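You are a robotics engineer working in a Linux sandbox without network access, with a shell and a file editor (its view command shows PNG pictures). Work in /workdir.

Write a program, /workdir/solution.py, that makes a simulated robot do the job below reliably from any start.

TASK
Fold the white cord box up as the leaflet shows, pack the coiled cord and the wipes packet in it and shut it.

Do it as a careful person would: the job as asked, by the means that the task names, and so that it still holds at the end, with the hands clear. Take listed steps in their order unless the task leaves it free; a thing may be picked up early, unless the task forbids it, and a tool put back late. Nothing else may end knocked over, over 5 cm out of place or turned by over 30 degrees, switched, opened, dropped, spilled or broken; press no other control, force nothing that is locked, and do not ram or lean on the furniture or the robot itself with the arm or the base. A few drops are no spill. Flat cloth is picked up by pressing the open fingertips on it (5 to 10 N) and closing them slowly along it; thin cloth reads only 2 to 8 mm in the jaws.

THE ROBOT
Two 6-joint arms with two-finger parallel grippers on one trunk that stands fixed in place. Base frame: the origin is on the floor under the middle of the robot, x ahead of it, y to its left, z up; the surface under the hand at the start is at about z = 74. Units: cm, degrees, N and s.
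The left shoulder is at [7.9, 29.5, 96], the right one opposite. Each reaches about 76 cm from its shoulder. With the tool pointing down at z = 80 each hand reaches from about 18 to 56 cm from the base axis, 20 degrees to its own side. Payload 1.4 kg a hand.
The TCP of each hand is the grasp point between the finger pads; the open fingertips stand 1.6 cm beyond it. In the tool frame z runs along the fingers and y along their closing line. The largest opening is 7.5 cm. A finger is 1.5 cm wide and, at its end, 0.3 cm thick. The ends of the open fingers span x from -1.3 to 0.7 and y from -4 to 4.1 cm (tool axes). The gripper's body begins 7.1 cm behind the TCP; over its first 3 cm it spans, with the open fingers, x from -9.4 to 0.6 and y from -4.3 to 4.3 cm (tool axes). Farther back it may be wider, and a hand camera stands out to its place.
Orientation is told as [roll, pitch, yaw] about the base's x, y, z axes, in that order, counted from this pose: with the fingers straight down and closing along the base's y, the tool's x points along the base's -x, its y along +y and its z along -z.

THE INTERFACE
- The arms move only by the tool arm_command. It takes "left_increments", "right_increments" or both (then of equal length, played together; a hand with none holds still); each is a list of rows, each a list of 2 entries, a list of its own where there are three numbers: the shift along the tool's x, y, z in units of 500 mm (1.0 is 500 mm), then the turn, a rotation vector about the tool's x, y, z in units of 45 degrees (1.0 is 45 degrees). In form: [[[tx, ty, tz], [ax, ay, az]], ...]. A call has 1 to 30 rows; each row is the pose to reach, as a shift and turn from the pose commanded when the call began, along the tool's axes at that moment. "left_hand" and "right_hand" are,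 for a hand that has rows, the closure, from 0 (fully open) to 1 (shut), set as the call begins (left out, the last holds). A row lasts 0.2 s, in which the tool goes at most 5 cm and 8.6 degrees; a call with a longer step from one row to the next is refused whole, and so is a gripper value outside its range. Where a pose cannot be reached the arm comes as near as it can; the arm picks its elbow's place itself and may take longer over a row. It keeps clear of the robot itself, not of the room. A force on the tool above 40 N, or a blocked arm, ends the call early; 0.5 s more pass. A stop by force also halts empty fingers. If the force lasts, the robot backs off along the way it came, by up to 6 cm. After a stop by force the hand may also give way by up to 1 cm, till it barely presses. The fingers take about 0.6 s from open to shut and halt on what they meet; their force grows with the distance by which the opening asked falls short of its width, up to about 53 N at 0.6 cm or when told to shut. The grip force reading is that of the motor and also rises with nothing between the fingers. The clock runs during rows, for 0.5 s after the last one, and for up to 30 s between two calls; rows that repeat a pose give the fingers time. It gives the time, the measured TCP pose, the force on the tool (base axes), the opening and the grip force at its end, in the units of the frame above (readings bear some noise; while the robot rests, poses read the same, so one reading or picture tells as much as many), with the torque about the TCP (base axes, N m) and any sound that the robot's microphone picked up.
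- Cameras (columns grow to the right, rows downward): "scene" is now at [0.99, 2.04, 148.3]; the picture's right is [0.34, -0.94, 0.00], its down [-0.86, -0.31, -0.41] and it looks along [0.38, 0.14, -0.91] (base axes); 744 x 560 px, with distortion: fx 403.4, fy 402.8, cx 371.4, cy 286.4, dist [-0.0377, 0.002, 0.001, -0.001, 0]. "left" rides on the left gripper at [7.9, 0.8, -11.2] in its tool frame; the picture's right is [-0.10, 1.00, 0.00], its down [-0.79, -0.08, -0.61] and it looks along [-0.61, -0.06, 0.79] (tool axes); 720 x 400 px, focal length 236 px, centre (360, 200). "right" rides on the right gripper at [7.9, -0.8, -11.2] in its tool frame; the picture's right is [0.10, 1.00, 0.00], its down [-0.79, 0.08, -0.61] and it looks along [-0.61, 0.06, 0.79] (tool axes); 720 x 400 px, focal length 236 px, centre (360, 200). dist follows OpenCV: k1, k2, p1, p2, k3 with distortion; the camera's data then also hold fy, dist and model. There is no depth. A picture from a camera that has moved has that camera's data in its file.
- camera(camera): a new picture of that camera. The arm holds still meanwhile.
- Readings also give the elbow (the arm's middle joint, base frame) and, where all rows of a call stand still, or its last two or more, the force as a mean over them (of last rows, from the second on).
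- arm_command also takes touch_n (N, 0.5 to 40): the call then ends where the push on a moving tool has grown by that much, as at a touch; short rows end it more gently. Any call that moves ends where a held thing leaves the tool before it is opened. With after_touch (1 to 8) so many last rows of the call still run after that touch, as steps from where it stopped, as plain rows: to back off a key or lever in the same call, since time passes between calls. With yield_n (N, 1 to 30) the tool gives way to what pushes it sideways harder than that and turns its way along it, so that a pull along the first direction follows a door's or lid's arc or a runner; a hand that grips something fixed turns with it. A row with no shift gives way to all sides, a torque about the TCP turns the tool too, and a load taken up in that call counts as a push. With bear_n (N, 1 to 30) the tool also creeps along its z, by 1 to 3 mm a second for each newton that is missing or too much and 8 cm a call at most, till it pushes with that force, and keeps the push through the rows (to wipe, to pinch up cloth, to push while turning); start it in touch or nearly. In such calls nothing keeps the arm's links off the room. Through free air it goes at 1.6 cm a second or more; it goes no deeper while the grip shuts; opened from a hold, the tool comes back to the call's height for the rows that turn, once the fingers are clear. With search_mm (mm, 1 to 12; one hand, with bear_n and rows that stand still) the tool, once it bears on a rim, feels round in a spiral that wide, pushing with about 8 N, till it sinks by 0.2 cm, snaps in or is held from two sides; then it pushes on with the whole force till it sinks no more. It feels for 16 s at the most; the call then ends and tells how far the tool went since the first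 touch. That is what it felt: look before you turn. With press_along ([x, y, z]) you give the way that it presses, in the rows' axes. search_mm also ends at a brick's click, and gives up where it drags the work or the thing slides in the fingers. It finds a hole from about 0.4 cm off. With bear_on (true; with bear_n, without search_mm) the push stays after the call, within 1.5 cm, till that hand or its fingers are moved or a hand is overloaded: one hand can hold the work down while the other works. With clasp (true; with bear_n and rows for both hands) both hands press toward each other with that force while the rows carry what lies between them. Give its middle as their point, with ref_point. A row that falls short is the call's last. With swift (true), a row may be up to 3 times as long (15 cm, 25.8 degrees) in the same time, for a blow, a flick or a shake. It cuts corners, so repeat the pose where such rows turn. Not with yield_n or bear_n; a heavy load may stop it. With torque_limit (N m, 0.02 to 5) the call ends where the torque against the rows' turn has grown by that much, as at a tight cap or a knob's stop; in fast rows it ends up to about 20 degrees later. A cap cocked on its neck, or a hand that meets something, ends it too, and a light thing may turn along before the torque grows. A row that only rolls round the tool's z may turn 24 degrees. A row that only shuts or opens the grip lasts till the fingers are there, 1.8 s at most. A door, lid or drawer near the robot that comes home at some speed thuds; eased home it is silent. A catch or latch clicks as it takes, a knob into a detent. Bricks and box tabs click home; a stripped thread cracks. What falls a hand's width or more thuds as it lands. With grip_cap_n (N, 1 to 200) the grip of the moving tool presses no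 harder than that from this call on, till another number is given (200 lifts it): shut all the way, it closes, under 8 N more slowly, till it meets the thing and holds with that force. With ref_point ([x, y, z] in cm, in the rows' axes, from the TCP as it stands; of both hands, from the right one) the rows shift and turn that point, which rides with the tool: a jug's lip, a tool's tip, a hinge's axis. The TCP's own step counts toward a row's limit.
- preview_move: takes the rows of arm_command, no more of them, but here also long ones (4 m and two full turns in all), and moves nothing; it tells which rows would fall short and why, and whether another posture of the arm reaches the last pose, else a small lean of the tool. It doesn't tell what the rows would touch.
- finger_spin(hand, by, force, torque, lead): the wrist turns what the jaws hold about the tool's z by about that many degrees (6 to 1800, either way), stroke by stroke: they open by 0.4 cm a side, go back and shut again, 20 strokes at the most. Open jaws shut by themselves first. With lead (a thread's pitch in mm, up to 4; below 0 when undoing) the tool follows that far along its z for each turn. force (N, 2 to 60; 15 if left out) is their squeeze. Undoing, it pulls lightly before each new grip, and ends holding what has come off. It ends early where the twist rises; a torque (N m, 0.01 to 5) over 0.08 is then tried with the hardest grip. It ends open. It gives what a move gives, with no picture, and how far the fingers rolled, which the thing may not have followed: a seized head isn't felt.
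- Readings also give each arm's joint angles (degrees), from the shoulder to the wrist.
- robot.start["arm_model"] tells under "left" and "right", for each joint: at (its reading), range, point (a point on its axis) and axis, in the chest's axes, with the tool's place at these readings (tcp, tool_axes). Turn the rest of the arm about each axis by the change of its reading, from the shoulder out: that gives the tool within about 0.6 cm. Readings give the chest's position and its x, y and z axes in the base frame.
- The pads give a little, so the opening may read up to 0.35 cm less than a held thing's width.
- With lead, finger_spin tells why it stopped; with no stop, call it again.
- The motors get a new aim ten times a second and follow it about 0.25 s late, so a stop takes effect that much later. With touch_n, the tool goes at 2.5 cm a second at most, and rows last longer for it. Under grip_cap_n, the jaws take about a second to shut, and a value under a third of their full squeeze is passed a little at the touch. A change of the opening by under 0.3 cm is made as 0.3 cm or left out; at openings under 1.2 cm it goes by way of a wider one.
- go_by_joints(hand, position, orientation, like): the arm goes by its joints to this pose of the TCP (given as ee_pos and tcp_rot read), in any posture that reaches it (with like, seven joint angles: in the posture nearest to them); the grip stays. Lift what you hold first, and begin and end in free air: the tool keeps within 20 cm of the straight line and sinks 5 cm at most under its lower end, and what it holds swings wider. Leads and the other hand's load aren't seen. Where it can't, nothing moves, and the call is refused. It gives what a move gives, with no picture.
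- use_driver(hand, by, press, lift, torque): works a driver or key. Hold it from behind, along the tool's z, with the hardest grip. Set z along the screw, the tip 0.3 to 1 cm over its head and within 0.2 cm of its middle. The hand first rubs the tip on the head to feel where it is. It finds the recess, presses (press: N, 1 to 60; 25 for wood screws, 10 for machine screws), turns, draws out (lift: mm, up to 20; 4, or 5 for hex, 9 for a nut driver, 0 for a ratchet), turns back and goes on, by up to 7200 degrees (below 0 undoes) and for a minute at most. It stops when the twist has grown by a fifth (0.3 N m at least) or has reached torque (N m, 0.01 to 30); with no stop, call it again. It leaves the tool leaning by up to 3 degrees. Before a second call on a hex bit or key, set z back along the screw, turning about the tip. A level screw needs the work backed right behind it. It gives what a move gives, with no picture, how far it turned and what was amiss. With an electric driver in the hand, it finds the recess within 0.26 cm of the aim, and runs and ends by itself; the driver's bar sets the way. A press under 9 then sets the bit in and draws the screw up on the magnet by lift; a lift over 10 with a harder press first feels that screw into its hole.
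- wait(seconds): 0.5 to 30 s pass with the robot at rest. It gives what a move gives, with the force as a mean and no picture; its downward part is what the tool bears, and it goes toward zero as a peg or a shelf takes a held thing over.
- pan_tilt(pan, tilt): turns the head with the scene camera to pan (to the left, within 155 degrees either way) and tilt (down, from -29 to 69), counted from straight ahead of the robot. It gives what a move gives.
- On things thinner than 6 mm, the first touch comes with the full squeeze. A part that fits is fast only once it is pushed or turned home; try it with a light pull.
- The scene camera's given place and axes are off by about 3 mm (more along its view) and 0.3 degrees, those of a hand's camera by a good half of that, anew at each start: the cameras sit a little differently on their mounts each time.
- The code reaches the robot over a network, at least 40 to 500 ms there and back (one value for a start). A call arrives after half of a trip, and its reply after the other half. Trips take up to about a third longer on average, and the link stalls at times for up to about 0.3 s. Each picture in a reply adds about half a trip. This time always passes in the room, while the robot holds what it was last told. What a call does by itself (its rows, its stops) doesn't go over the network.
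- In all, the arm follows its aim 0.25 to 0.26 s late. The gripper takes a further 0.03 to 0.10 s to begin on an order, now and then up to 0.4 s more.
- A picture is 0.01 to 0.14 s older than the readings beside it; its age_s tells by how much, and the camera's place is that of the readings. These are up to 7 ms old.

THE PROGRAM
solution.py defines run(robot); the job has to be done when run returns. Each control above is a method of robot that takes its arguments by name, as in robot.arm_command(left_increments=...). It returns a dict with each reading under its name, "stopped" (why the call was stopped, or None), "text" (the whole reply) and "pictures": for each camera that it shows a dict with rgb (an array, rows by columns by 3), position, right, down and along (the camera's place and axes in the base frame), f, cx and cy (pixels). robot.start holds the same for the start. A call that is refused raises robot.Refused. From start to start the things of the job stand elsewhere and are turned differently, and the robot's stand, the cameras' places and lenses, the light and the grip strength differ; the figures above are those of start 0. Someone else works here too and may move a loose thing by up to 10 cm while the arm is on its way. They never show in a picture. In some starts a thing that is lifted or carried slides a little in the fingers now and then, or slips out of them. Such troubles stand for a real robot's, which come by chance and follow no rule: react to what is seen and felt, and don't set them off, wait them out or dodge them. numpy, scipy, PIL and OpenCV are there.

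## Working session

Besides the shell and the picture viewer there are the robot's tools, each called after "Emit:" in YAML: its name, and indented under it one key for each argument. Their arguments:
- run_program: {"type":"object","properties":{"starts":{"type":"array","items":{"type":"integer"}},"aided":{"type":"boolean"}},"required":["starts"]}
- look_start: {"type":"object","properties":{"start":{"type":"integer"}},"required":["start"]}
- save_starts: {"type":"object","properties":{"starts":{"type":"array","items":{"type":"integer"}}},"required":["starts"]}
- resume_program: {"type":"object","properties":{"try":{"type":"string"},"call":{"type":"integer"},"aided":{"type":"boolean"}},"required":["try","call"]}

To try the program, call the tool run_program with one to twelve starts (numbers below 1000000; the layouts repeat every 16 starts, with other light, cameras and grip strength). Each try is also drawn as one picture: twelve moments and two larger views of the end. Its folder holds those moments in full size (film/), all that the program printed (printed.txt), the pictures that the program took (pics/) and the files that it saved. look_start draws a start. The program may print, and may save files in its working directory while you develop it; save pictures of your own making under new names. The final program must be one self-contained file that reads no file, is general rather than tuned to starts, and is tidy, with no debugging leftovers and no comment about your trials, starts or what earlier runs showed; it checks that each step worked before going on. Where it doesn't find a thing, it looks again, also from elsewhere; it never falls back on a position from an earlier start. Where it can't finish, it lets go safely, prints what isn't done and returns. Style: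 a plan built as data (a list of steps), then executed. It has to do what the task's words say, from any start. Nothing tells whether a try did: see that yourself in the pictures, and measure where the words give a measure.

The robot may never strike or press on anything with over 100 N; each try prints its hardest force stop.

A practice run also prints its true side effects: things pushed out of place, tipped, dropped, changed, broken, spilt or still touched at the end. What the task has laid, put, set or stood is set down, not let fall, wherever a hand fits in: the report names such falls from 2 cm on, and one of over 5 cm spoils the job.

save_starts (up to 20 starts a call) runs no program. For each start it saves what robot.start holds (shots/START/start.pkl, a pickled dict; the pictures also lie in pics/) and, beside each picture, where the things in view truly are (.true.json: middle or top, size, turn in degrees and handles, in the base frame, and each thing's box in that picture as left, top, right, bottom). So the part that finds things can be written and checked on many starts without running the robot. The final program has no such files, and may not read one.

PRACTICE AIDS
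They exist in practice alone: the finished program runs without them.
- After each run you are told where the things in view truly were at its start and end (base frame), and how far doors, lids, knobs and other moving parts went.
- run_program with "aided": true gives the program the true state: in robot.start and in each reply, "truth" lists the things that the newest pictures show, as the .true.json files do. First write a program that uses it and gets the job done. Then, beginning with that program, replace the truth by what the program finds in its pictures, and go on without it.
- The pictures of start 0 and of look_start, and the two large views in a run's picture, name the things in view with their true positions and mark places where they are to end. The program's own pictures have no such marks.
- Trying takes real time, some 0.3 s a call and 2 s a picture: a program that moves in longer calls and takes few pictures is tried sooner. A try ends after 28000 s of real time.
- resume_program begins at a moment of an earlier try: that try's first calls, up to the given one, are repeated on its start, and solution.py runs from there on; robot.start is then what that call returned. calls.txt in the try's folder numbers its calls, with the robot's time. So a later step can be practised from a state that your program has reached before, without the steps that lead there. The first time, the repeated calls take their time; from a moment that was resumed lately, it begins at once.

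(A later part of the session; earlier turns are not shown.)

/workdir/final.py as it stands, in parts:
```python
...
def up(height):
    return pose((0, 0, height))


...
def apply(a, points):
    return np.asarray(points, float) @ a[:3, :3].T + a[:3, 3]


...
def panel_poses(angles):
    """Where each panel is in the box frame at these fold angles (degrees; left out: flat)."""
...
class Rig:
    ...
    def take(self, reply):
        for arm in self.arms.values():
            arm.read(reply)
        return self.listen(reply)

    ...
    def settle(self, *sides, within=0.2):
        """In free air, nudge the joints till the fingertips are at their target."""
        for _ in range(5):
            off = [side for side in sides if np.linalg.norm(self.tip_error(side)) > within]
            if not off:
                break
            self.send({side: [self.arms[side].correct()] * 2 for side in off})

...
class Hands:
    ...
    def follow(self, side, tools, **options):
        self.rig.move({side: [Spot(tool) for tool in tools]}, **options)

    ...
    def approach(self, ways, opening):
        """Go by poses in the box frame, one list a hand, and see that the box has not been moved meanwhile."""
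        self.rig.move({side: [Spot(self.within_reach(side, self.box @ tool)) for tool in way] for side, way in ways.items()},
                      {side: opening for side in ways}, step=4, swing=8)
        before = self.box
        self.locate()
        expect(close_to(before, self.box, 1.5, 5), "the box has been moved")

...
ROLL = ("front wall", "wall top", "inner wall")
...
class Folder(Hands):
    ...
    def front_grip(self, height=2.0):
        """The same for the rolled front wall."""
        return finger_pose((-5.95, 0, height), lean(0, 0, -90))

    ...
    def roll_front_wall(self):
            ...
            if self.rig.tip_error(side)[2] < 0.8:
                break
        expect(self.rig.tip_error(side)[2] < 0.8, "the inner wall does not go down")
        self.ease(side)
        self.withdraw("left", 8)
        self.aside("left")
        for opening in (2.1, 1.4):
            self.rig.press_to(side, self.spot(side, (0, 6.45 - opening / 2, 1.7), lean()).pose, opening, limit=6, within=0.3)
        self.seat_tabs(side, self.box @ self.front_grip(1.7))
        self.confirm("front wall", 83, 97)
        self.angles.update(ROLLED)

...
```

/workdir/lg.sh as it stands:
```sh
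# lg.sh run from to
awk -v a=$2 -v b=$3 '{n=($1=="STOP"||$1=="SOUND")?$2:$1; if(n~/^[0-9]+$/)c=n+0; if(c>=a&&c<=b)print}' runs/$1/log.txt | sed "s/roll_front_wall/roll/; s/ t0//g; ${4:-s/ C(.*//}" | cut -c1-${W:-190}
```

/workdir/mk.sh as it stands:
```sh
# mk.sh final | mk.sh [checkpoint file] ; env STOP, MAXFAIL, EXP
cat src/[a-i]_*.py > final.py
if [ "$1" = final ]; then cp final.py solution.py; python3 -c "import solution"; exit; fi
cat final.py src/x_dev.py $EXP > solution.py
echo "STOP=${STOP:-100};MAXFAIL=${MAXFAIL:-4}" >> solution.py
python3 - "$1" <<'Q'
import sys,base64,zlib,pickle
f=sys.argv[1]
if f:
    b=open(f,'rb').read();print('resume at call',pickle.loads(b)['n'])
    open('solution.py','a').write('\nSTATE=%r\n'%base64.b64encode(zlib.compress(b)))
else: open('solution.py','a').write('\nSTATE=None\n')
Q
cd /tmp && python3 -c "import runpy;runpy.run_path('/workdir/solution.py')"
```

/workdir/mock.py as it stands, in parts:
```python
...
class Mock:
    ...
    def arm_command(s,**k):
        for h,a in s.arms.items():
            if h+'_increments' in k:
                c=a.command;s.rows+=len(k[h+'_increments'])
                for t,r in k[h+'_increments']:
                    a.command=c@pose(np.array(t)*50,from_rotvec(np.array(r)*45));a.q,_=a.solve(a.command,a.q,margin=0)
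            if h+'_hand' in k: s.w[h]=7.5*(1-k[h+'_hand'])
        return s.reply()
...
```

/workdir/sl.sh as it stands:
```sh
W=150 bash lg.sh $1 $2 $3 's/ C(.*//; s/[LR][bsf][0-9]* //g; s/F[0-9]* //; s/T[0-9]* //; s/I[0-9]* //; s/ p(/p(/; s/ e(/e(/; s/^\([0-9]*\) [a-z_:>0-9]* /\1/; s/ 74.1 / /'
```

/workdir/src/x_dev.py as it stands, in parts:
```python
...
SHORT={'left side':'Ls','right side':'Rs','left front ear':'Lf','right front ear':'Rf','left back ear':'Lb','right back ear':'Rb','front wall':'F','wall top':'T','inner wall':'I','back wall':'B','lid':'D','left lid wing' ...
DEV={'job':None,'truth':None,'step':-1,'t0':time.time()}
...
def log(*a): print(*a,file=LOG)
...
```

```bash
cd /workdir && for s in 1 13; do echo == $s; a=$(grep -m1 "==== step 17" runs/066_start$s/log.txt | awk '{print $(NF-2)}'); W=170 bash lg.sh 066_start$s $((a+23)) $((a+42)) 's/ W(.*//; s/[LR][bsfw][0-9]* //g; s/F[0-9]* T[0-9]* I[0-9]* //; s/pack:[0-9]*>//; s/arrange:[0-9]*>//' | head -10; done; for s in 3 10 15; do grep -B3 "^## Could not pack" runs/066_start$s/log.txt | cut -c1-150; ls runs/066_start$s/pics | grep png | tail -28 | tr '\n' ' '; done
```

```text
== 1
536 pick_up:1460  l(13.5 34.3 3.3) e(-0.1 -0.1 0.0) p(0 0 0) w4.00 | B38 P53 | 32.8 3.4 74.1 y89.5 C(46.5 41.1 74.8 y75)
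537 pick_up:1461  l(13.0 34.3 0.5) e(-0.5 -0.1 0.2) p(0 0 0) w4.00 | B38 P53 | 32.8 3.4 74.1 y89.5 C(46.5 41.1 74.8 y75)
538 pick_up:1462  l(13.2 34.6 0.4) e(-0.3 0.3 0.1) p(0 0 0) w1.42 | B38 P53 | 32.8 3.4 74.1 y89.5 C(47.2 41.1 74.8 y66)
539 pick_up:1462  l(13.2 34.6 0.4) e(-0.3 0.3 0.1) p(0 0 0) w1.42 | B38 P53 | 32.8 3.4 74.1 y89.5 C(47.2 41.1 74.8 y66)
540 pick_up>rise:930  l(13.7 34.5 7.7) e(0.1 0.2 -0.3) p(0 0 0) w1.42 | B38 P53 | 32.8 3.4 74.1 y89.5 C(47.6 41.1 81.9 y66)
541 pack:1501  l(8.4 1.1 6.9) e(9.2 0.5 -0.7) p(0 0 0) w1.36 | B38 P53 | 32.8 3.4 74.1 y89.6 C(44.6 3.8 81.4 y-16 t4)
542 pack:1501  l(-1.3 0.9 7.1) e(-0.5 0.3 -0.5) p(0 0 0) w1.36 | B38 | 32.8 3.4 74.1 y89.6 C(35.0 3.6 81.7 y-16 t4)
## Could not pack the cord: the box is not to be seen.
550 let_go:1513  l(-1.2 0.7 7.1) e(0.0 -0.0 0.0) p(0 0 0) w1.36 | B38 | 32.8 3.4 74.1 y89.6
551 let_go:1513  l(-1.2 0.7 7.1) e(-0.0 0.0 0.0) p(0 0 0) w1.36 | B38 | 32.8 3.4 74.1 y89.6
== 13
507 pick_up:1462  l(15.5 34.4 0.4) e(-0.2 0.2 0.1) p(0 0 0) w1.52 | B43 P53 | 32.6 2.4 74.1 y90.0 C(49.2 40.3 74.8 y-123)
508 pick_up>rise:930  l(15.7 34.5 7.6) e(-0.0 0.3 -0.4) p(0 0 0) w1.52 | B43 P53 | 32.6 2.4 74.1 y90.0 C(49.4 40.3 81.7 y-123)
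509 pack:1501  l(8.4 0.9 7.3) e(9.2 0.3 -0.3) p(0 0 0) w1.52 | B43 P53 | 32.6 2.4 74.1 y90.0 C(44.4 2.4 81.7 y154 t2)
510 pack:1501  l(-1.1 0.9 7.2) e(-0.3 0.3 -0.4) p(0 0 0) w1.52 | B43 | 32.6 2.4 74.1 y90.0 C(35.1 2.2 81.7 y154 t1)
## Could not pack the cord: the box is not to be seen.
518 let_go:1513  l(-1.1 0.6 7.2) e(0.0 -0.0 0.0) p(0 0 0) w1.52 | B43 | 32.6 2.4 74.1 y90.0
519 let_go:1513  l(-1.1 0.6 7.2) e(-0.0 0.0 0.0) p(0 0 0) w1.52 | B43 | 32.6 2.4 74.1 y90.0
520 let_go:1514>rise:930  l(-1.1 0.7 7.5) e(-0.0 0.1 -0.5) p(0 0 0) w1.52 | B43 | 32.6 2.4 74.1 y90.0
521 let_go:1515  l(14.9 34.1 0.5) e(-0.8 -0.0 0.2) p(0 0 0) w1.52 | B39 P53 | 32.7 4.1 78.1 y94.2 t39
522 let_go:1516>release:1483  l(14.7 33.5 0.5) e(-1.0 -0.6 0.2) p(0 0 0) w3.50 | B39 P53 | 32.7 4.1 78.1 y94.2 t39
533 pack:1497>pick_up:1462  r(20.6 21.4 0.4) e(0.0 0.1 -0.1) p(0 0 0) w4.14 | Rs89 F89 T83 I96 Lw90 Rw89 P52 | 32.6 3.3 74.1 y90.3 t0 C(35.3 3.2 75.1 
534 pack:1497>pick_up>rise:930  r(20.7 21.5 7.6) e(0.1 0.2 -0.4) p(0 0 0) w4.10 | Rs89 F89 T83 I96 Lw90 Rw89 P52 | 32.6 3.3 74.1 y90.3 t0 C(35.3 3.2 7
535 pack:1501  r(-4.8 0.5 7.6) e(-0.0 0.2 -0.2) p(0 0 0) w4.10 | Ls89 Rs89 Lb91 Rb90 F89 T83 I96 B41 Lw90 Rw89 P52 | 32.6 3.3 74.1 y90.2 t0 C(35.3 3.2
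## Could not pack the wipes: the box is not to be seen.
478_scene.png 480_scene.png 483_scene.png 499_scene.png 500_scene.png 502_scene.png 505_scene.png 517_scene.png 518_scene.png 520_scene.png 531_scene.png 534_left.png 544_scene.png 547_scene.png 550_scene.png 560_scene.png 561_scene.png 564_right.png 574_scene.png 577_scene.png 580_scene.png 592_scene.png 595_right.png 605_scene.png 611_scene.png 612_scene.png 614_scene.png 681_scene.png 514 pack:1497>pick_up>rise:930  l(15.2 33.5 7.4) e(0.1 -0.0 -0.6) p(0 0 0) w1.43 | Rs89 Rb90 B39 Lw91 Rw86 P53 | 33.0 2.6 74.1 y89.8 t0 C(49.1 39.4 81
515 pack:1501  l(11.0 0.6 6.3) e(11.8 -0.0 -1.3) p(0 0 0) w1.43 | Ls89 Rs89 Lf90 Rf90 Lb89 Rb90 F89 T81 I98 B39 Rw86 | 33.0 2.6 74.1 y90.0 t0 C(47.3 2
516 pack:1501  l(-1.0 0.6 7.3) e(-0.2 0.0 -0.3) p(0 0 0) w1.43 | Ls89 Rs89 Lf90 Rf90 Lb89 Rb90 F89 T81 I98 B39 Lw91 | 33.0 2.6 74.1 y90.0 t0 C(35.5 2.
## Could not pack the cord: the box is not to be seen.
--
546 pack:1497>pick_up>rise:930  l(14.6 33.2 7.8) e(-0.0 -0.1 -0.2) p(0 0 0) w1.47 | Rs89 Rb90 B36 Lw91 Rw81 P53 | 33.3 3.0 74.1 y89.5 t0 C(49.4 39.3 8
547 pack:1501  l(6.2 0.6 7.3) e(7.0 0.0 -0.3) p(0 0 0) w1.47 | Ls89 Rs89 Lf90 Rf90 Lb88 Rb90 F89 T81 I98 B36 Rw81 | 33.3 3.0 74.1 y89.8 t0 C(43.0 2.8 
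548 pack:1501  l(-1.0 0.6 7.5) e(-0.2 -0.0 -0.1) p(0 0 0) w1.47 | Ls89 Rs89 Lf90 Rf90 Lb88 Rb90 F89 T81 I98 B36 Lw91 | 33.3 3.0 74.1 y89.8 t0 C(35.8 2
## Could not pack the cord: the box is not to be seen.
542_scene.png 545_left.png 555_scene.png 558_scene.png 561_scene.png 573_scene.png 576_left.png 587_scene.png 590_scene.png 593_scene.png 605_scene.png 608_left.png 621_scene.png 624_scene.png 627_scene.png 636_scene.png 637_scene.png 640_right.png 651_scene.png 658_scene.png 659_scene.png 661_scene.png 729_scene.png 732_scene.png 735_scene.png 739_scene.png 742_scene.png 745_scene.png 548 pack:1497>pick_up>rise:930  l(14.2 34.8 7.9) e(0.5 0.0 -0.1) p(0 0 0) w1.34 | Lb91 Rb87 B39 D5 Lw90 Rw85 P51 | 32.7 2.8 74.1 y89.1 t0 C(47.0 41.0 
549 pack:1501  l(13.9 -0.1 8.0) e(14.7 -0.7 0.4) p(0 0 0) w1.34 | Rs89 Lf90 Rf90 Lb91 Rb87 F89 T81 I98 B39 D5 Rw85 P51 | 32.7 2.8 74.1 y89.6 t0 C(50.1
550 pack:1501  l(-1.2 0.6 7.9) e(-0.4 0.0 0.3) p(0 0 0) w1.34 | Ls89 Rs89 Lf90 Rf90 Lb91 Rb87 F89 T81 I98 B39 D5 Lw90 | 32.7 2.8 74.1 y89.6 t0 C(35.2 
## Could not pack the cord: the box is not to be seen.
518_scene.png 520_scene.png 523_scene.png 543_scene.png 544_scene.png 546_scene.png 549_scene.png 560_scene.png 561_scene.png 563_scene.png 574_scene.png 577_left.png 590_scene.png 593_scene.png 596_scene.png 607_scene.png 610_left.png 623_scene.png 626_scene.png 629_scene.png 639_scene.png 640_scene.png 643_right.png 655_scene.png 663_scene.png 664_scene.png 666_scene.png 739_scene.png 
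```

```bash
cd /workdir && for s in 11 10 15; do echo == $s; a=$(grep -m1 "==== step 19" runs/066_start$s/log.txt | awk '{print $(NF-2)}'); bash sl.sh 066_start$s $a $((a+48)) | grep -v "^[0-9]*  *r(" | sed 's/Lw[0-9]* Rw[0-9]* //; s/| [0-9.]* [0-9.]* y[0-9.]*$//' | awk '/LOC/{print;next} {k=$4; if(k!=p&&l)print l; p=k; l=$0} END{print l}' | cut -c1-100 | head -22; done
```

```text
== 11
570 LOC 33.4 2.9 y89.3 B43 D-2 P59 || B40 Lw90 Rw86 P53 
==== end 18 True B40 P53 
571 LOC 33.4 2.9 y89.3 B42 D-1 P59 || B40 Lw90 Rw86 P53 
573 LOC 33.5 2.9 y89.3 B42 D-1 P52 || F90 T80 I98 B40 Lw90 Rw86 P53 
==== step 19 shut the lid call 570 t 1715
577 l(-0.3 21.0 10.6)e(-0.3 -0.1 -0.1)p(0 0 0) w4.25 | B40 P53 
578 l(0.1 21.0 10.5)e(0.1 -0.2 -0.1)p(0 0 0) w4.25 | B40 P53 
579 l(-0.1 10.5 15.4)e(-0.1 0.2 -0.1)p(0 0 0) w4.25 | B74 D4 P53 
580 l(-0.1 5.1 15.6)e(-0.1 0.0 0.2)p(0 0 0) w3.92 | B89 D6 P54 
581 l(-0.1 2.7 14.9)e(-0.1 0.0 0.2)p(0 0 0) w3.92 | B90 D16 P56 
582 l(0.2 1.0 14.9)e(0.2 -0.6 0.5)p(0 0 0) w4.96 | B90 D19 P61 
583 l(0.1 1.6 14.5)e(0.1 -0.1 0.1)p(-0 1 -2) w4.96 | B90 D16 P74 
584 l(0.1 1.0 14.0)e(0.1 -0.3 0.1)p(-0 1 -2) w4.37 | B90 D21 P84 
585 l(0.1 1.5 13.8)e(0.1 0.1 -0.0)p(-0 2 -3) w4.37 | B90 D20 P91 
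586 l(-0.0 0.5 12.9)e(-0.0 -0.1 -0.1)p(-0 2 -3) w3.96 | B90 D28 P101 
587 l(0.1 -1.0 11.6)e(0.1 -0.4 -0.3)p(-0 2 -3) w3.66 | B90 D39 P103 
588 l(-0.1 -0.3 11.9)e(-0.1 0.2 0.0)p(-0 3 -2) w3.66 | B84 D44 P103 
589 l(0.0 -0.2 11.9)e(0.0 0.4 0.1)p(-0 2 -1) w3.66 | B82 D45 P103 
590 l(-0.1 -0.5 11.9)e(-0.1 0.1 0.0)p(-0 1 -2) w3.70 | B82 D45 P102 
591 l(-0.1 -1.9 10.2)e(-0.1 -0.2 0.0)p(-0 1 -2) w3.70 | B83 D58 P97 
592 l(-0.0 -2.4 9.1)e(-0.0 -0.4 0.1)p(-0 1 -2) w3.70 | B83 D66 P95 
594 l(0.1 -2.1 9.0)e(0.1 -0.1 -0.0)p(-0 2 -1) w3.66 | B83 D66 P101 
== 10
620 LOC 32.7 3.5 y88.0 B37 D-2 P53 || B35 Lw91 Rw80 P53 
==== end 18 True B35 P53 
621 LOC 32.7 3.5 y88.1 B37 D-2 P53 || B35 Lw91 Rw80 P53 
623 LOC 32.8 3.5 y88.2 B36 D-1 P53 || F89 T81 I98 B35 Lw91 P53 
==== step 19 shut the lid call 620 t 1718
627 l(-0.5 22.4 9.1)e(-0.5 0.1 -0.1)p(0 0 0) w4.18 | P53 
629 l(0.3 22.3 9.1)e(0.3 0.0 -0.1)p(0 0 0) w4.18 | P53 
630 l(-0.1 10.5 15.3)e(-0.1 0.2 -0.2)p(0 0 0) w4.18 | B74 D5 P53 
631 l(-0.1 5.2 15.5)e(-0.1 0.1 0.1)p(0 0 0) w3.87 | B89 D7 P54 
632 l(-0.0 2.6 14.8)e(-0.0 -0.1 0.1)p(0 0 0) w3.87 | B90 D17 P57 
633 l(0.1 1.2 14.8)e(0.1 -0.4 0.4)p(0 0 0) w4.86 | B90 D20 P60 
634 l(0.1 1.7 14.4)e(0.1 0.1 -0.0)p(-0 1 -2) w4.88 | B90 D18 P73 
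635 l(0.1 1.0 13.9)e(0.1 -0.4 0.0)p(-0 1 -2) w4.40 | B90 D24 P80 
636 l(0.1 1.5 13.8)e(0.1 0.1 -0.1)p(-1 2 -3) w4.40 | B90 D22 P88 
637 l(-0.0 0.3 12.9)e(-0.0 -0.4 -0.1)p(-1 2 -3) w3.81 | B90 D30 P96 
638 l(-0.1 1.0 13.0)e(-0.1 0.3 0.0)p(-1 3 -2) w3.81 | B88 D30 P102 
639 l(-0.0 0.9 13.0)e(-0.0 0.2 -0.0)p(-1 2 -2) w3.81 | B88 D31 P103 
640 l(-0.1 -0.6 11.8)e(-0.1 0.0 0.0)p(-1 2 -2) w3.76 | B90 D39 P104 
641 l(-0.1 -0.9 11.0)e(-0.1 0.8 0.9)p(-1 2 -2) w3.78 | B89 D44 P112 
642 l(-0.3 -0.9 10.7)e(-0.3 0.8 0.5)p(-1 1 -6) w3.78 | B89 D44 P117 
645 l(-0.3 -1.0 10.5)e(-0.3 0.7 0.3)p(-0 -2 -9) w3.83 | B90 D43 P118 
646 l(-0.3 -1.0 10.3)e(-0.3 1.0 1.3)p(-0 -2 -9) w3.85 | B90 D43 P121 
== 15
624 LOC 32.7 2.7 y88.3 B35 D4 P48 || B34 D4 Lw90 Rw82 P49 
==== end 18 True B34 D4 P49 
625 LOC 32.7 2.7 y88.3 B35 D4 P48 || B34 D4 Lw90 Rw82 P49 
627 LOC 32.8 2.6 y88.3 B35 D4 P48 || F89 T81 I98 B34 D4 Lw90 Rw82 P49 
==== step 19 shut the lid call 624 t 1658
631 l(-0.1 21.8 10.1)e(-0.1 -0.1 0.4)p(0 0 0) w4.24 | B34 D4 P49 
632 l(-0.2 21.7 9.8)e(-0.2 -0.2 0.1)p(0 0 0) w4.24 | B34 D4 P49 
633 l(-0.1 9.7 16.0)e(-0.1 0.2 0.4)p(0 0 0) w4.24 | B70 D10 P50 
634 l(-0.1 5.1 16.1)e(-0.1 -0.0 0.6)p(0 0 0) w3.94 | B82 D12 P53 
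635 l(-0.1 4.9 15.6)e(-0.1 -0.2 0.2)p(1 -3 -2) w3.96 | B82 D13 P63 
636 l(0.2 5.2 15.6)e(0.2 0.0 0.2)p(2 -2 -3) w3.95 | B81 D13 P63 
637 l(0.1 5.0 15.4)e(0.1 -0.1 0.0)p(2 -2 -3) w3.96 | B81 D13 P67 
638 l(0.1 2.5 14.8)e(0.1 -0.2 0.1)p(2 -2 -3) w3.95 | B90 D15 P64 
639 l(0.4 2.7 14.9)e(0.4 0.1 0.2)p(2 -2 -3) w3.95 | B90 D15 P62 
640 l(0.3 2.4 14.8)e(0.3 -0.3 0.1)p(2 -3 -3) w3.96 | B90 D15 P62 
641 l(0.4 2.7 14.9)e(0.4 0.1 0.2)p(2 -1 -3) w3.95 | B90 D15 P62 
642 l(0.1 2.6 14.6)e(0.1 -0.0 -0.0)p(1 -2 -3) w3.96 | B90 D15 P68 
644 l(0.3 1.9 14.6)e(0.3 0.3 0.2)p(1 -0 -3) w4.87 | B90 D16 P70 
645 l(0.1 1.5 14.3)e(0.1 -0.1 -0.2)p(1 -2 -4) w4.87 | B90 D17 P74 
646 l(0.2 0.5 14.0)e(0.2 -0.8 0.2)p(1 -2 -4) w4.37 | B90 D24 P71 
647 l(0.3 1.5 14.1)e(0.3 0.1 0.2)p(0 -0 -5) w4.38 | B90 D20 P78 
648 l(0.2 1.3 13.7)e(0.2 -0.0 -0.1)p(0 -1 -5) w4.38 | B90 D21 P85 
```

```bash
cd /workdir && f(){ bash sl.sh 066_start$1 $2 $3 | grep -v "^[0-9]*  *r(" | sed 's/| [0-9.]* [0-9.]* y[0-9.]*$//' | cut -c1-100; }; f 11 595 612; echo; f 10 646 660 | awk 'NR%2'; echo; f 15 649 680 | awk 'NR%2'
```

```text
595 l(-0.0 -2.2 7.9)e(-0.0 -0.2 0.1)p(-0 2 -1) w4.11 | B84 D70 Lw90 Rw87 P103 
596 l(-0.0 -1.6 7.1)e(-0.0 0.3 0.2)p(-0 2 -1) w4.29 | B85 D72 Lw90 Rw87 P117 
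597 l(-0.1 -1.7 7.0)e(-0.1 0.2 0.1)p(-0 2 -0) w4.29 | B85 D72 Lw90 Rw87 P117 
598 l(-0.1 -1.8 6.5)e(-0.1 0.0 0.4)p(-0 2 -0) w5.22 | B85 D75 Lw90 Rw87 P107 
599 l(-0.1 -1.9 6.2)e(-0.1 -0.0 0.1)p(-0 2 -2) w5.22 | B85 D76 Lw90 Rw87 P106 
600 l(-0.3 -1.8 7.0)e(-0.3 1.4 0.8)p(0 0 -4) w7.18 | B85 D76 Lw90 Rw87 P91 
604 l(-0.3 -1.9 7.0)e(-0.3 1.3 0.9)p(0 0 0) w7.18 | B85 D76 Lw90 Rw87 P90 
605 l(0.2 -2.6 8.6)e(0.2 0.6 -0.4)p(0 0 0) w7.18 | B88 D63 Lw90 Rw87 P66 
606 l(0.3 -3.0 9.4)e(0.3 -0.5 0.4)p(0 0 0) w0.00 | B85 D72 Lw90 Rw87 P66 
607 l(-0.2 -2.6 8.9)e(-0.2 -0.1 -0.1)p(0 0 0) w0.00 | B85 D73 Lw90 Rw87 P65 
608 l(-0.1 -3.1 6.8)e(-0.1 -0.3 0.3)p(0 0 0) w0.00 | B87 D82 Lw90 Rw87 P60 
609 l(0.1 -2.9 6.7)e(0.1 -0.1 0.2)p(0 0 -0) w0.00 | B88 D82 Lw90 Rw87 P59 
610 l(-0.1 -3.1 6.7)e(-0.1 -0.3 0.2)p(0 0 -1) w0.00 | B88 D82 Lw90 Rw87 P59 
611 l(0.1 -2.9 6.6)e(0.1 -0.1 0.1)p(0 1 -1) w0.00 | B88 D82 Lw90 Rw87 P59 
612 l(-0.0 -3.0 6.7)e(-0.0 -0.2 0.2)p(0 1 -2) w0.00 | B88 D82 Lw90 Rw87 P58 

646 l(-0.3 -1.0 10.3)e(-0.3 1.0 1.3)p(-0 -2 -9) w3.85 | B90 D43 Lw91 Rw77 P121 
648 l(-0.4 -0.7 9.9)e(-0.4 1.3 0.9)p(-0 -3 -10) w3.85 | B90 D43 Lw91 Rw77 P124 
650 l(-0.5 -0.7 9.9)e(-0.5 1.3 0.9)p(-0 -4 -9) w3.85 | B91 D42 Lw91 Rw76 P124 
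652 l(-0.4 -0.8 9.7)e(-0.4 1.2 1.8)p(-1 -3 -10) w4.07 | B91 D42 Lw91 Rw76 P121 
654 l(-0.5 -0.5 9.4)e(-0.5 1.6 1.5)p(-1 -3 -10) w4.07 | B91 D42 Lw91 Rw76 P123 
656 l(-0.7 -0.2 8.8)e(-0.7 1.7 1.9)p(-1 -3 -9) w4.55 | B91 D42 Lw91 Rw76 P118 
658 l(-0.7 -0.0 8.3)e(-0.7 1.9 1.4)p(-0 -4 -9) w4.58 | B91 D42 Lw91 Rw76 P120 
660 l(-0.7 -0.0 8.3)e(-0.7 1.9 1.4)p(0 -5 -9) w4.58 | B91 D42 Lw91 Rw76 P120 

649 l(0.1 1.4 14.0)e(0.1 -0.0 0.1)p(-0 -0 -4) w4.38 | B90 D20 Lw90 Rw82 P83 
651 l(0.2 0.9 13.2)e(0.2 0.2 0.2)p(-0 1 -5) w3.89 | B88 D29 Lw90 Rw82 P92 
653 l(0.0 -1.1 11.5)e(0.0 -0.5 -0.3)p(-1 1 -5) w3.62 | B90 D39 Lw90 Rw82 P97 
655 l(0.0 -1.9 10.3)e(0.0 -0.1 0.2)p(-1 2 -3) w3.62 | B87 D52 Lw90 Rw86 P94 
657 l(0.1 -2.1 9.2)e(0.1 -0.1 0.1)p(-1 2 -2) w3.62 | B83 D64 Lw90 Rw86 P92 
659 l(0.0 -2.4 7.7)e(0.0 -0.3 -0.1)p(-1 3 -4) w4.04 | B84 D71 Lw90 Rw87 P93 
661 l(0.1 -2.0 7.7)e(0.1 0.0 -0.1)p(-1 4 -3) w4.04 | B84 D70 Lw90 Rw87 P100 
663 l(-0.1 -1.7 7.1)e(-0.1 0.3 0.1)p(-1 3 -1) w4.45 | B84 D72 Lw90 Rw87 P108 
665 l(-0.2 -1.5 6.4)e(-0.2 0.3 0.3)p(-1 3 -1) w5.27 | B85 D73 Lw90 Rw87 P105 
667 l(-0.2 -1.6 6.3)e(-0.2 0.2 0.2)p(-1 2 -3) w5.21 | B85 D74 Lw90 Rw87 P106 
669 l(-0.2 -1.6 6.2)e(-0.2 0.2 0.1)p(-0 1 -3) w5.22 | B85 D74 Lw90 Rw87 P105 
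674 l(-0.2 -2.6 7.4)e(-0.2 0.6 1.2)p(0 0 0) w6.97 | B88 D72 Lw90 Rw87 P61 
676 l(0.1 -3.1 10.1)e(0.1 -0.6 1.1)p(0 0 0) w0.00 | B84 D68 Lw90 Rw87 P61 
678 l(0.1 -2.6 8.9)e(0.1 -0.1 -0.1)p(0 0 0) w0.00 | B86 D70 Lw90 Rw87 P61 
680 l(0.2 -2.9 6.6)e(0.2 -0.1 0.1)p(0 -0 -1) w0.00 | B86 D82 Lw90 Rw87 P60 
```

```bash
cd /workdir && for s in 5 14 3 ; do echo == $s; grep "seat_tabs" runs/066_start$s/log.txt | sed 's/roll_front_wall:[0-9]*>//; s/[LR][bsfw][0-9]* //g; s/ t0//; s/| [0-9.]* [-0-9.]* 7[0-9.]* y.*//; s/ p(/p(/; s/ e(/e(/; s/seat_tabs//' | cut -c1-90 | awk '{k=$2; if(k!=p&&l)print l; p=k; l=$0} END{print l}' | head -22; done; for s in 1 5 8 10 11 12 13 14 15; do echo -n "$s:$(grep -c 'seat_tabs' runs/066_start$s/log.txt) "; grep -m1 "==== end 11" runs/066_start$s/log.txt; done
```

```text
== 5
362 :1131  r(0.1 5.6 1.7)e(0.1 -0.3 0.0)p(0 0 0) w1.52 | F89 T77 I92 
364 :1132  l(-3.2 35.4 24.5)e(0.1 0.2 0.1)p(0 0 0) w0.00 r(-0.1 5.9 1.7) e(-0.1 -0.1 0.0) 
365 :1133  r(-0.1 6.0 1.6)e(-0.1 0.0 -0.1)p(0 0 -10) w0.84 | F90 T70 I110 
366 :1134  r(0.2 6.1 1.3)e(0.2 0.1 -0.4)p(0 0 -10) w1.14 | F90 T71 I106 
367 :1135  r(-0.0 6.4 1.4)e(-0.0 0.4 -0.3)p(0 0 0) w2.05 | F90 T70 I106 
369 :1136  r(-0.0 6.3 1.5)e(-0.0 0.4 -0.2)p(0 0 0) w1.10 | F90 T71 I107 
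370 :1131  r(-0.0 6.3 1.5)e(-0.0 0.4 -0.2)p(0 0 0) w1.10 | F90 T71 I107 
372 :1132  l(-3.1 35.5 24.5)e(0.1 0.3 0.2)p(0 0 0) w0.00 r(-0.1 6.3 1.5) e(-0.1 0.4 -0.2) 
373 :1133  r(0.1 6.3 1.4)e(0.1 0.4 -0.3)p(0 0 -10) w0.84 | F90 T72 I109 
374 :1134  r(0.3 6.2 1.2)e(0.3 0.3 -0.5)p(0 0 -10) w1.25 | F90 T70 I108 
375 :1135  r(-0.1 6.5 1.3)e(-0.1 0.6 -0.4)p(0 0 0) w2.05 | F90 T70 I108 
377 :1136  r(-0.2 6.5 1.4)e(-0.2 0.5 -0.3)p(0 0 0) w1.10 | F90 T71 I107 
378 :1131  r(-0.2 6.5 1.4)e(-0.2 0.5 -0.3)p(0 0 0) w1.10 | F90 T71 I107 
379 :1132  r(-0.2 6.4 1.4)e(-0.2 0.5 -0.3)p(0 0 0) w0.87 | F90 T69 I111 
380 :1133  r(-0.1 6.5 1.3)e(-0.1 0.5 -0.4)p(0 0 -10) w0.87 | F90 T70 I110 
381 :1134  r(0.2 6.5 1.0)e(0.2 0.6 -0.7)p(0 0 -10) w1.37 | F90 T70 I108 
382 :1135  r(-0.3 6.6 1.2)e(-0.3 0.7 -0.5)p(0 0 0) w1.98 | F90 T70 I108 
384 :1136  r(-0.3 6.6 1.3)e(-0.3 0.6 -0.4)p(0 0 0) w0.99 | F90 T73 I107 
385 :1138  r(-0.3 6.6 1.3)e(-0.3 0.6 -0.4)p(0 0 0) w6.46 | F90 T70 I108 
== 14
360 :1131  r(0.1 5.6 1.8)e(0.1 -0.4 0.1)p(0 0 0) w1.56 | F89 T77 I92 
362 :1132  l(-4.0 34.8 24.3)e(-0.1 0.1 -0.0)p(0 0 0) w0.00 r(0.2 5.7 1.8) e(0.2 -0.3 0.1) 
363 :1133  r(0.2 5.8 1.7)e(0.2 -0.2 -0.0)p(0 0 -10) w0.86 | F90 T72 I108 
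364 :1134  r(0.1 5.7 1.8)e(0.1 -0.3 0.1)p(0 0 -10) w1.26 | F90 T70 I108 
== 3
367 :1131  r(0.2 6.0 1.6)e(0.2 0.1 -0.1)p(0 0 0) w1.37 | F90 T80 I98 
368 :1132  r(0.2 6.0 1.7)e(0.2 0.1 -0.0)p(0 0 0) w0.91 | F90 T81 I100 
369 :1133  r(0.2 6.1 1.5)e(0.2 0.2 -0.2)p(0 0 -10) w0.91 | F90 T81 I100 
370 :1134  r(0.2 6.0 1.6)e(0.2 0.1 -0.1)p(0 0 -10) w1.22 | F90 T81 I98 
371 :1135  r(0.0 6.3 1.5)e(0.0 0.4 -0.2)p(0 0 0) w2.01 | F90 T81 I98 
373 :1136  r(0.0 6.3 1.5)e(0.0 0.4 -0.2)p(0 0 0) w1.06 | F90 T81 I98 
374 :1138  r(0.0 6.3 1.5)e(0.0 0.4 -0.2)p(0 0 0) w6.50 | F90 T81 I98 
1:8 ==== end 11 True Lf90 F90 T80 I99 | 31.6 -0.8 74.2 y88.2 t0 C(46.5 41.1 74.8 y75 t0) W(52.3 -26.6 74.8 y-1 t0)
5:24 ==== end 11 True  | 31.2 -1.6 74.2 y0.0 t0 C(46.8 39.3 74.8 y76 t0) W(51.3 -14.4 74.8 y0 t0)
8:8 ==== end 11 True  | 33.0 -1.8 74.1 y0.0 t0 C(48.0 39.7 74.8 y79 t0) W(51.4 -14.9 74.8 y0 t0)
10:9 ==== end 11 True F90 T76 | 32.8 -1.8 74.2 y88.2 t0 C(48.1 39.6 74.8 y-104 t0) W(53.1 -27.5 74.8 y0 t0)
11:31 ==== end 11 True F90 T74 | 32.4 -1.5 74.2 y86.3 t0 C(47.8 40.9 74.8 y73 t0) W(53.1 -23.1 74.8 y179 t0)
12:8 ==== end 11 True F90 T80 | 33.2 -1.0 74.2 y89.1 t0 C(48.6 40.1 74.8 y75 t0) W(53.3 -18.4 74.8 y0 t0)
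13:8 ==== end 11 True T82 | 32.1 -0.3 74.1 y0.0 t0 C(48.2 40.2 74.8 y-109 t0) W(52.7 -22.4 74.8 y0 t0)
14:5 ==== end 11 False T70 | 32.2 0.7 74.2 y87.2 t0 W(52.4 -18.0 74.8 y180 t0)
15:17 ==== end 11 True Lf90 F90 T78 | 32.0 -0.9 74.1 y88.2 t0 C(46.2 41.0 74.8 y-99 t0) W(52.6 -22.2 74.8 y0 t0)
```

```bash
cd /workdir && cat > /tmp/exp2.py <<'E'

def fine(tag,job):
    T={t['name'][15:]:t for t in DEV['truth'] if t['name'].startswith('white cord box')}
    a=job.rig.arms['right']
    try:
        F,Tt,I=[T[n]['now'] for n in ROLL]
        p=apply(panel_poses(dict(zip(ROLL,(F,Tt,I))))['inner wall'],(-16.43,0,0.15))
        s='F%.1f T%.1f I%.1f tip u%.3f w%.3f'%(F,Tt,I,p[0],p[2])
    except KeyError: s=str({n:T[n]['now'] for n in ROLL if n in T})
    log('X',job.rig.robot.n,tag,'w%.2f'%a.width,s,' '.join('%s%.1f'%(SHORT[n],T[n]['now']) for n in('left side','right side','left front ear','right front ear') if n in T),'z%.2f t%s'%(T['']['centre'][2],T['']['tilt']) if '' in T else '')
def exp(job,first):
    r=job.rig;a=r.arms['right'];side='right'
    def g(o,cap=200,n=5):
        rep=r.take(r.robot.arm_command(right_increments=[[[0,0,0],[0,0,0]]]*n,right_hand=1-o/7.5,grip_cap_n=cap))
        fine('g %.2f cap %g f%.1f'%(o,cap,rep['right_grasp_force']),job)
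    grip=job.front_grip(1.7)
    job.approach({side:[up(6)@grip]},3.5);job.follow(side,[job.box@grip]);r.settle(side);fine('at',job)
    for cap in (1,2,3,4,5,6,7.5,10,15):
        g(0,cap,12)
    g(1.25);g(2.0)
    for cap in (2,3,4):
        g(0,cap,12);g(2.0)
E
EXP=/tmp/exp2.py bash mk.sh runs/066_start5/ck_12.pkl; grep -n "self.sent" src/b_arm.py | head -3
```

```text
resume at call 388
123:        self.sent = self.aim + self.lead + self.error[18:] * np.clip(self.lead / FRICTION, -1, 1) + self.give() @ self.push
124:        return self.chain(np.clip(self.sent + TRAIL_BIAS, self.limits[:, 0] + 0.7, self.limits[:, 1] - 0.7))[0]
134:        give, ahead = self.give(), self.sent - self.q
```

Emit:
resume_program:
  try: "066_start5"
  call: 388
  aided: true

```text
start 5: the program ran to its end; ended at 779 s after 22 calls; force stops 0; side effects: cord box inner is still touched; picture: runs/067_start5/film.png
truly, at the start (base frame, cm): white cord box middle [32.9, 7.2, 74.1], turned -84.0 degrees; coiled cord middle [30.1, 31.1, 74.8], turned 142.0 degrees; white cord box inside top [33.0, 7.2, 74.3], turned -84.0 degrees; wipes packet middle [37.2, -19.1, 74.8], turned -38.0 degrees; white cord box right front ear middle [25.2, -4.5, 74.1], turned to -0.0 degrees (shut 90.0, open 0.0); white cord box left side middle [31.7, 17.9, 74.1], turned to -0.0 degrees (shut 90.0, open 0.0); white cord box right side middle [34.0, -3.5, 74.1], turned to -0.0 degrees (shut 90.0, open 0.0); white cord box left back ear middle [40.2, 18.8, 74.1], turned to 0.0 degrees (shut 90.0, open 0.0); white cord box front wall middle [24.3, 6.2, 74.1], turned to -0.0 degrees (shut 90.0, open 0.0); white cord box left front ear middle [22.9, 16.9, 74.1], turned to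 -0.0 degrees (shut 90.0, open 0.0); white cord box wall top middle [21.6, 6.0, 74.1], turned to -0.0 degrees (shut 90.0, open 0.0); white cord box inner wall middle [19.0, 5.7, 74.1], turned to 0.0 degrees (shut 90.0, open 0.0); white cord box right back ear middle [42.5, -2.6, 74.1], turned to 0.0 degrees (shut 90.0, open 0.0); white cord box left lid wing middle [48.7, 18.6, 74.1], turned to 0.0 degrees (shut 90.0, open 0.0); white cord box back wall middle [41.4, 8.1, 74.1], turned to -0.0 degrees (shut 90.0, open 0.0); white cord box lid middle [49.5, 8.9, 74.1], turned to -0.0 degrees (shut 90.0, open 0.0)
truly, at the end (base frame, cm): white cord box middle [31.0, -2.3, 74.2], turned -1.0 degrees; coiled cord middle [46.8, 39.3, 74.8], turned 76.0 degrees; white cord box inside top [31.0, -2.1, 74.3], turned -1.0 degrees; wipes packet middle [51.3, -14.4, 74.8], turned 0.0 degrees; white cord box inner wall middle [30.9, -7.3, 76.9], turned to 92.3 degrees (shut 90.0, open 0.0); white cord box wall top middle [30.9, -8.3, 79.0], turned to 71.0 degrees (shut 90.0, open 0.0); white cord box front wall middle [30.9, -8.6, 76.5], turned to 88.4 degrees (shut 90.0, open 0.0); white cord box left front ear middle [25.4, -8.2, 76.6], turned to 89.5 degrees (shut 90.0, open 0.0); white cord box right front ear middle [36.5, -8.3, 76.6], turned to 89.5 degrees (shut 90.0, open 0.0); white cord box left side middle [22.5, -2.2, 76.5], turned to 88.3 degrees (shut 90.0, open 0.0); white cord box right side middle [39.5, -2.4, 76.5], turned to 88.2 degrees (shut 90.0, open 0.0); white cord box left back ear middle [25.2, 3.7, 76.6], turned to 89.4 degrees (shut 90.0, open 0.0); white cord box right back ear middle [36.9, 3.8, 76.6], turned to 85.8 degrees (shut 90.0, open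 0.0); white cord box back wall middle [31.1, 6.4, 74.2], turned to -0.0 degrees (shut 90.0, open 0.0); white cord box lid middle [31.2, 14.5, 74.2], turned to -0.0 degrees (shut 90.0, open 0.0); orange patch cord middle [29.3, -31.0, 74.2]
truly, parts that move: white cord box right front ear turns from 90 (shut) to 0 (open) degrees: -0 at the start, -9.4 to 157.4 on the way, 89.5 at the end; white cord box left side turns from 90 (shut) to 0 (open) degrees: -0 at the start, -0.2 to 141.7 on the way, 88.3 at the end; white cord box right side turns from 90 (shut) to 0 (open) degrees: -0 at the start, -0 to 139 on the way, 88.2 at the end; white cord box left back ear turns from 90 (shut) to 0 (open) degrees: 0 at the start, -15 to 161.9 on the way, 89.4 at the end; white cord box front wall turns from 90 (shut) to 0 (open) degrees: -0 at the start, -0 to 92 on the way, 88.4 at the end; white cord box left front ear turns from 90 (shut) to 0 (open) degrees: -0 at the start, -15 to 163.8 on the way, 89.5 at the end; white cord box wall top turns from 90 (shut) to 0 (open) degrees: -0 at the start, -0 to 97.8 on the way, 71 at the end; white cord box inner wall turns from 90 (shut) to 0 (open) degrees: 0 at the start, 0 to 110.7 on the way, 92.3 at the end
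calls 410 Ls88 Rs88 Lf90 Rf90 Lb89 Rb86 F88 T71 I92 | 31.0 -2.3 74.2 y89.2 t0 C(46.8 39.3 74.8 y76 t0) W(51.3 -14.4 74.8 y0 t0) None
```

```bash
cd /workdir; d=$(ls runs | tail -1); grep "^X" runs/$d/log.txt; f(){ W=170 bash lg.sh 066_start$1 $2 $3 's/ C(.*//; s/[LR][bsf][0-9]* //g; s/F[0-9]* T[0-9]* I[0-9]* //; s/arrange:[0-9]*>//;s/sight_hand:[0-9]*>//'; }; echo; W=170 bash lg.sh 066_start0 62 80 's/| 41.3.* C([^)]*)//; s/arrange:[0-9]*>//; s/clear_away:[0-9]*>//' 
```

```text
X 393 at w3.46 F89.7 T69.9 I108.2 tip u-5.475 w0.370 Ls88.4 Rs88.4 Lf89.6 Rf89.6 z74.20 t0
X 394 g 0.00 cap 1 f3.5 w1.14 F89.6 T70.8 I105.6 tip u-5.331 w0.370 Ls88.2 Rs88.2 Lf89.9 Rf89.9 z74.20 t0
X 395 g 0.00 cap 2 f3.3 w1.14 F89.6 T70.8 I105.6 tip u-5.331 w0.370 Ls88.2 Rs88.2 Lf89.9 Rf89.9 z74.20 t0
X 396 g 0.00 cap 3 f2.9 w1.14 F89.6 T70.8 I105.6 tip u-5.331 w0.370 Ls88.2 Rs88.2 Lf89.9 Rf89.9 z74.20 t0
X 397 g 0.00 cap 4 f3.3 w1.14 F89.6 T70.8 I105.6 tip u-5.331 w0.370 Ls88.2 Rs88.2 Lf89.9 Rf89.9 z74.20 t0
X 398 g 0.00 cap 5 f3.1 w1.14 F89.6 T70.8 I105.6 tip u-5.331 w0.370 Ls88.2 Rs88.2 Lf89.9 Rf89.9 z74.20 t0
X 399 g 0.00 cap 6 f9.0 w0.91 F90.0 T69.8 I110.2 tip u-5.632 w0.365 Ls88.3 Rs88.3 Lf89.6 Rf89.6 z74.20 t0
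X 400 g 0.00 cap 7.5 f9.8 w0.91 F90.0 T69.8 I110.2 tip u-5.632 w0.365 Ls88.3 Rs88.3 Lf89.6 Rf89.6 z74.20 t0
X 401 g 0.00 cap 10 f9.3 w0.91 F90.0 T69.9 I110.2 tip u-5.640 w0.364 Ls88.3 Rs88.3 Lf89.6 Rf89.6 z74.20 t0
X 402 g 0.00 cap 15 f16.9 w0.87 F90.0 T69.9 I110.2 tip u-5.640 w0.364 Ls88.3 Rs88.3 Lf89.6 Rf89.6 z74.20 t0
X 403 g 1.25 cap 200 f0.0 w1.29 F89.5 T70.5 I105.3 tip u-5.283 w0.378 Ls88.5 Rs88.5 Lf89.6 Rf89.6 z74.20 t0
X 404 g 2.00 cap 200 f0.1 w2.01 F89.5 T70.5 I105.3 tip u-5.283 w0.378 Ls88.5 Rs88.5 Lf89.6 Rf89.6 z74.20 t0
X 405 g 0.00 cap 2 f4.5 w1.06 F89.7 T70.7 I106.6 tip u-5.406 w0.365 Ls88.5 Rs88.4 Lf89.6 Rf89.6 z74.20 t0
X 406 g 2.00 cap 200 f0.0 w1.98 F89.6 T70.4 I106.9 tip u-5.407 w0.369 Ls88.4 Rs88.4 Lf89.6 Rf89.6 z74.20 t0
X 407 g 0.00 cap 3 f4.4 w1.06 F89.7 T70.6 I107.1 tip u-5.439 w0.364 Ls88.4 Rs88.4 Lf89.6 Rf89.6 z74.20 t0
X 408 g 2.00 cap 200 f0.1 w2.05 F89.7 T70.2 I107.3 tip u-5.424 w0.369 Ls88.4 Rs88.4 Lf89.6 Rf89.6 z74.20 t0
X 409 g 0.00 cap 4 f19.4 w0.87 F90.0 T69.7 I110.4 tip u-5.641 w0.366 Ls88.3 Rs88.3 Lf89.6 Rf89.6 z74.20 t0
X 410 g 2.00 cap 200 f0.4 w2.01 F88.4 T71.0 I92.4 tip u-4.282 w0.605 Ls88.3 Rs88.2 Lf89.5 Rf89.5 z74.20 t0

62 clear_away>put_down:1476  l(24.6 15.1 7.0) e(-0.2 0.3 -0.3) p(0 0 0) w1.43 |   W(29.8 -12.3 74.8 y-50)
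63 clear_away>put_down:1476  l(24.8 14.6 7.2) e(-0.0 -0.1 -0.1) p(0 0 0) w1.43 |   W(29.8 -12.3 74.8 y-50)
64 clear_away>put_down:1477  l(24.6 15.0 0.3) e(-0.2 0.2 -0.0) p(0 0 0) w1.43 |   W(29.8 -12.3 74.8 y-50)
65 put_down>release:1483  l(24.7 14.8 0.1) e(-0.1 0.1 -0.2) p(0 0 0) w4.01 |   W(29.8 -12.3 74.8 y-50)
66 put_down:1478>release>rise:930  l(25.0 14.5 8.0) e(0.1 -0.3 -0.0) p(0 0 0) w4.01 |   W(29.8 -12.3 74.8 y-50)
67 put_down>aside:943  l(19.0 20.3 24.8) e(0.6 -0.7 0.5) p(0 0 0) w4.01 |   W(29.8 -12.3 74.8 y-50)
68 LOC 41.4 9.5 y65.2  ||   W(29.8 -12.3 74.8 y-50)
69 clear_away>pick_up:1451  r(-26.4 -1.0 7.3) e(-0.9 -0.3 -0.2) p(0 0 0) w6.49 |   W(29.8 -12.3 74.8 y-50)
71 THING wipes 29.5 -13.2 y-50 ||  41.3 10.5 74.1 y65.3 C(38.2 42.6 74.8 y-96) W(29.8 -12.3 74.8 y-50)
72 clear_away>pick_up:1459  r(-26.4 -1.5 3.3) e(-0.8 -0.2 -0.1) p(0 0 0) w6.49 |   W(28.4 -11.7 74.9 y-50)
73 clear_away>pick_up:1460  r(-25.2 -1.2 3.4) e(0.4 0.0 -0.0) p(0 0 0) w6.49 |   W(20.6 -8.5 74.8 y-47)
74 clear_away>pick_up:1460  r(-25.7 -1.3 3.5) e(-0.1 -0.1 0.0) p(0 0 0) w6.49 |   W(20.6 -8.5 74.8 y-47)
75 clear_away>pick_up:1461  r(-25.9 -1.5 0.3) e(-0.3 -0.2 -0.2) p(0 0 0) w6.49 |   W(20.6 -8.5 74.8 y-47)
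76 clear_away>pick_up:1462  r(-25.9 -1.4 0.1) e(-0.3 -0.2 -0.4) p(0 0 0) w0.00 |   W(20.6 -8.5 74.8 y-47)
## Could not gauge the left hand in steep poses: the hand does not hold the wipes.
77 let_go:1521>withdraw:935  r(-25.3 -1.0 7.2) e(0.5 0.4 0.1) p(0 0 0) w0.00 |  | 41.3 10.5 74.1 y65.3
78 let_go:1522>aside>rise:930  r(-25.6 -1.2 8.0) e(0.2 0.2 0.0) p(0 0 0) w0.00 |  | 41.3 10.5 74.1 y65.3
79 let_go:1522>aside:943  l(18.5 20.9 24.3) e(0.1 -0.1 -0.1) p(0 0 0) w4.01 r(-44.7 8.9 24.2) e(0.5 0.5 -0.2) p(0 0 0) w0.00 |  | 41.3 10.5 74.1 y65.5
==== end 3 False   W(20.6 -8.5 74.8 y-47)
##   at call 79  | 41.3 10.5 74.1 y65.5
==== step 3 gauge the left hand in steep poses call 79 t 141
80 LOC 41.4 9.5 y65.2  ||   W(20.6 -8.5 74.8 y-47)
80 THING wipes None ||  41.3 10.5 74.1 y65.5 C(38.2 42.6 74.8 y-96) W(20.6 -8.5 74.8 y-47)
```

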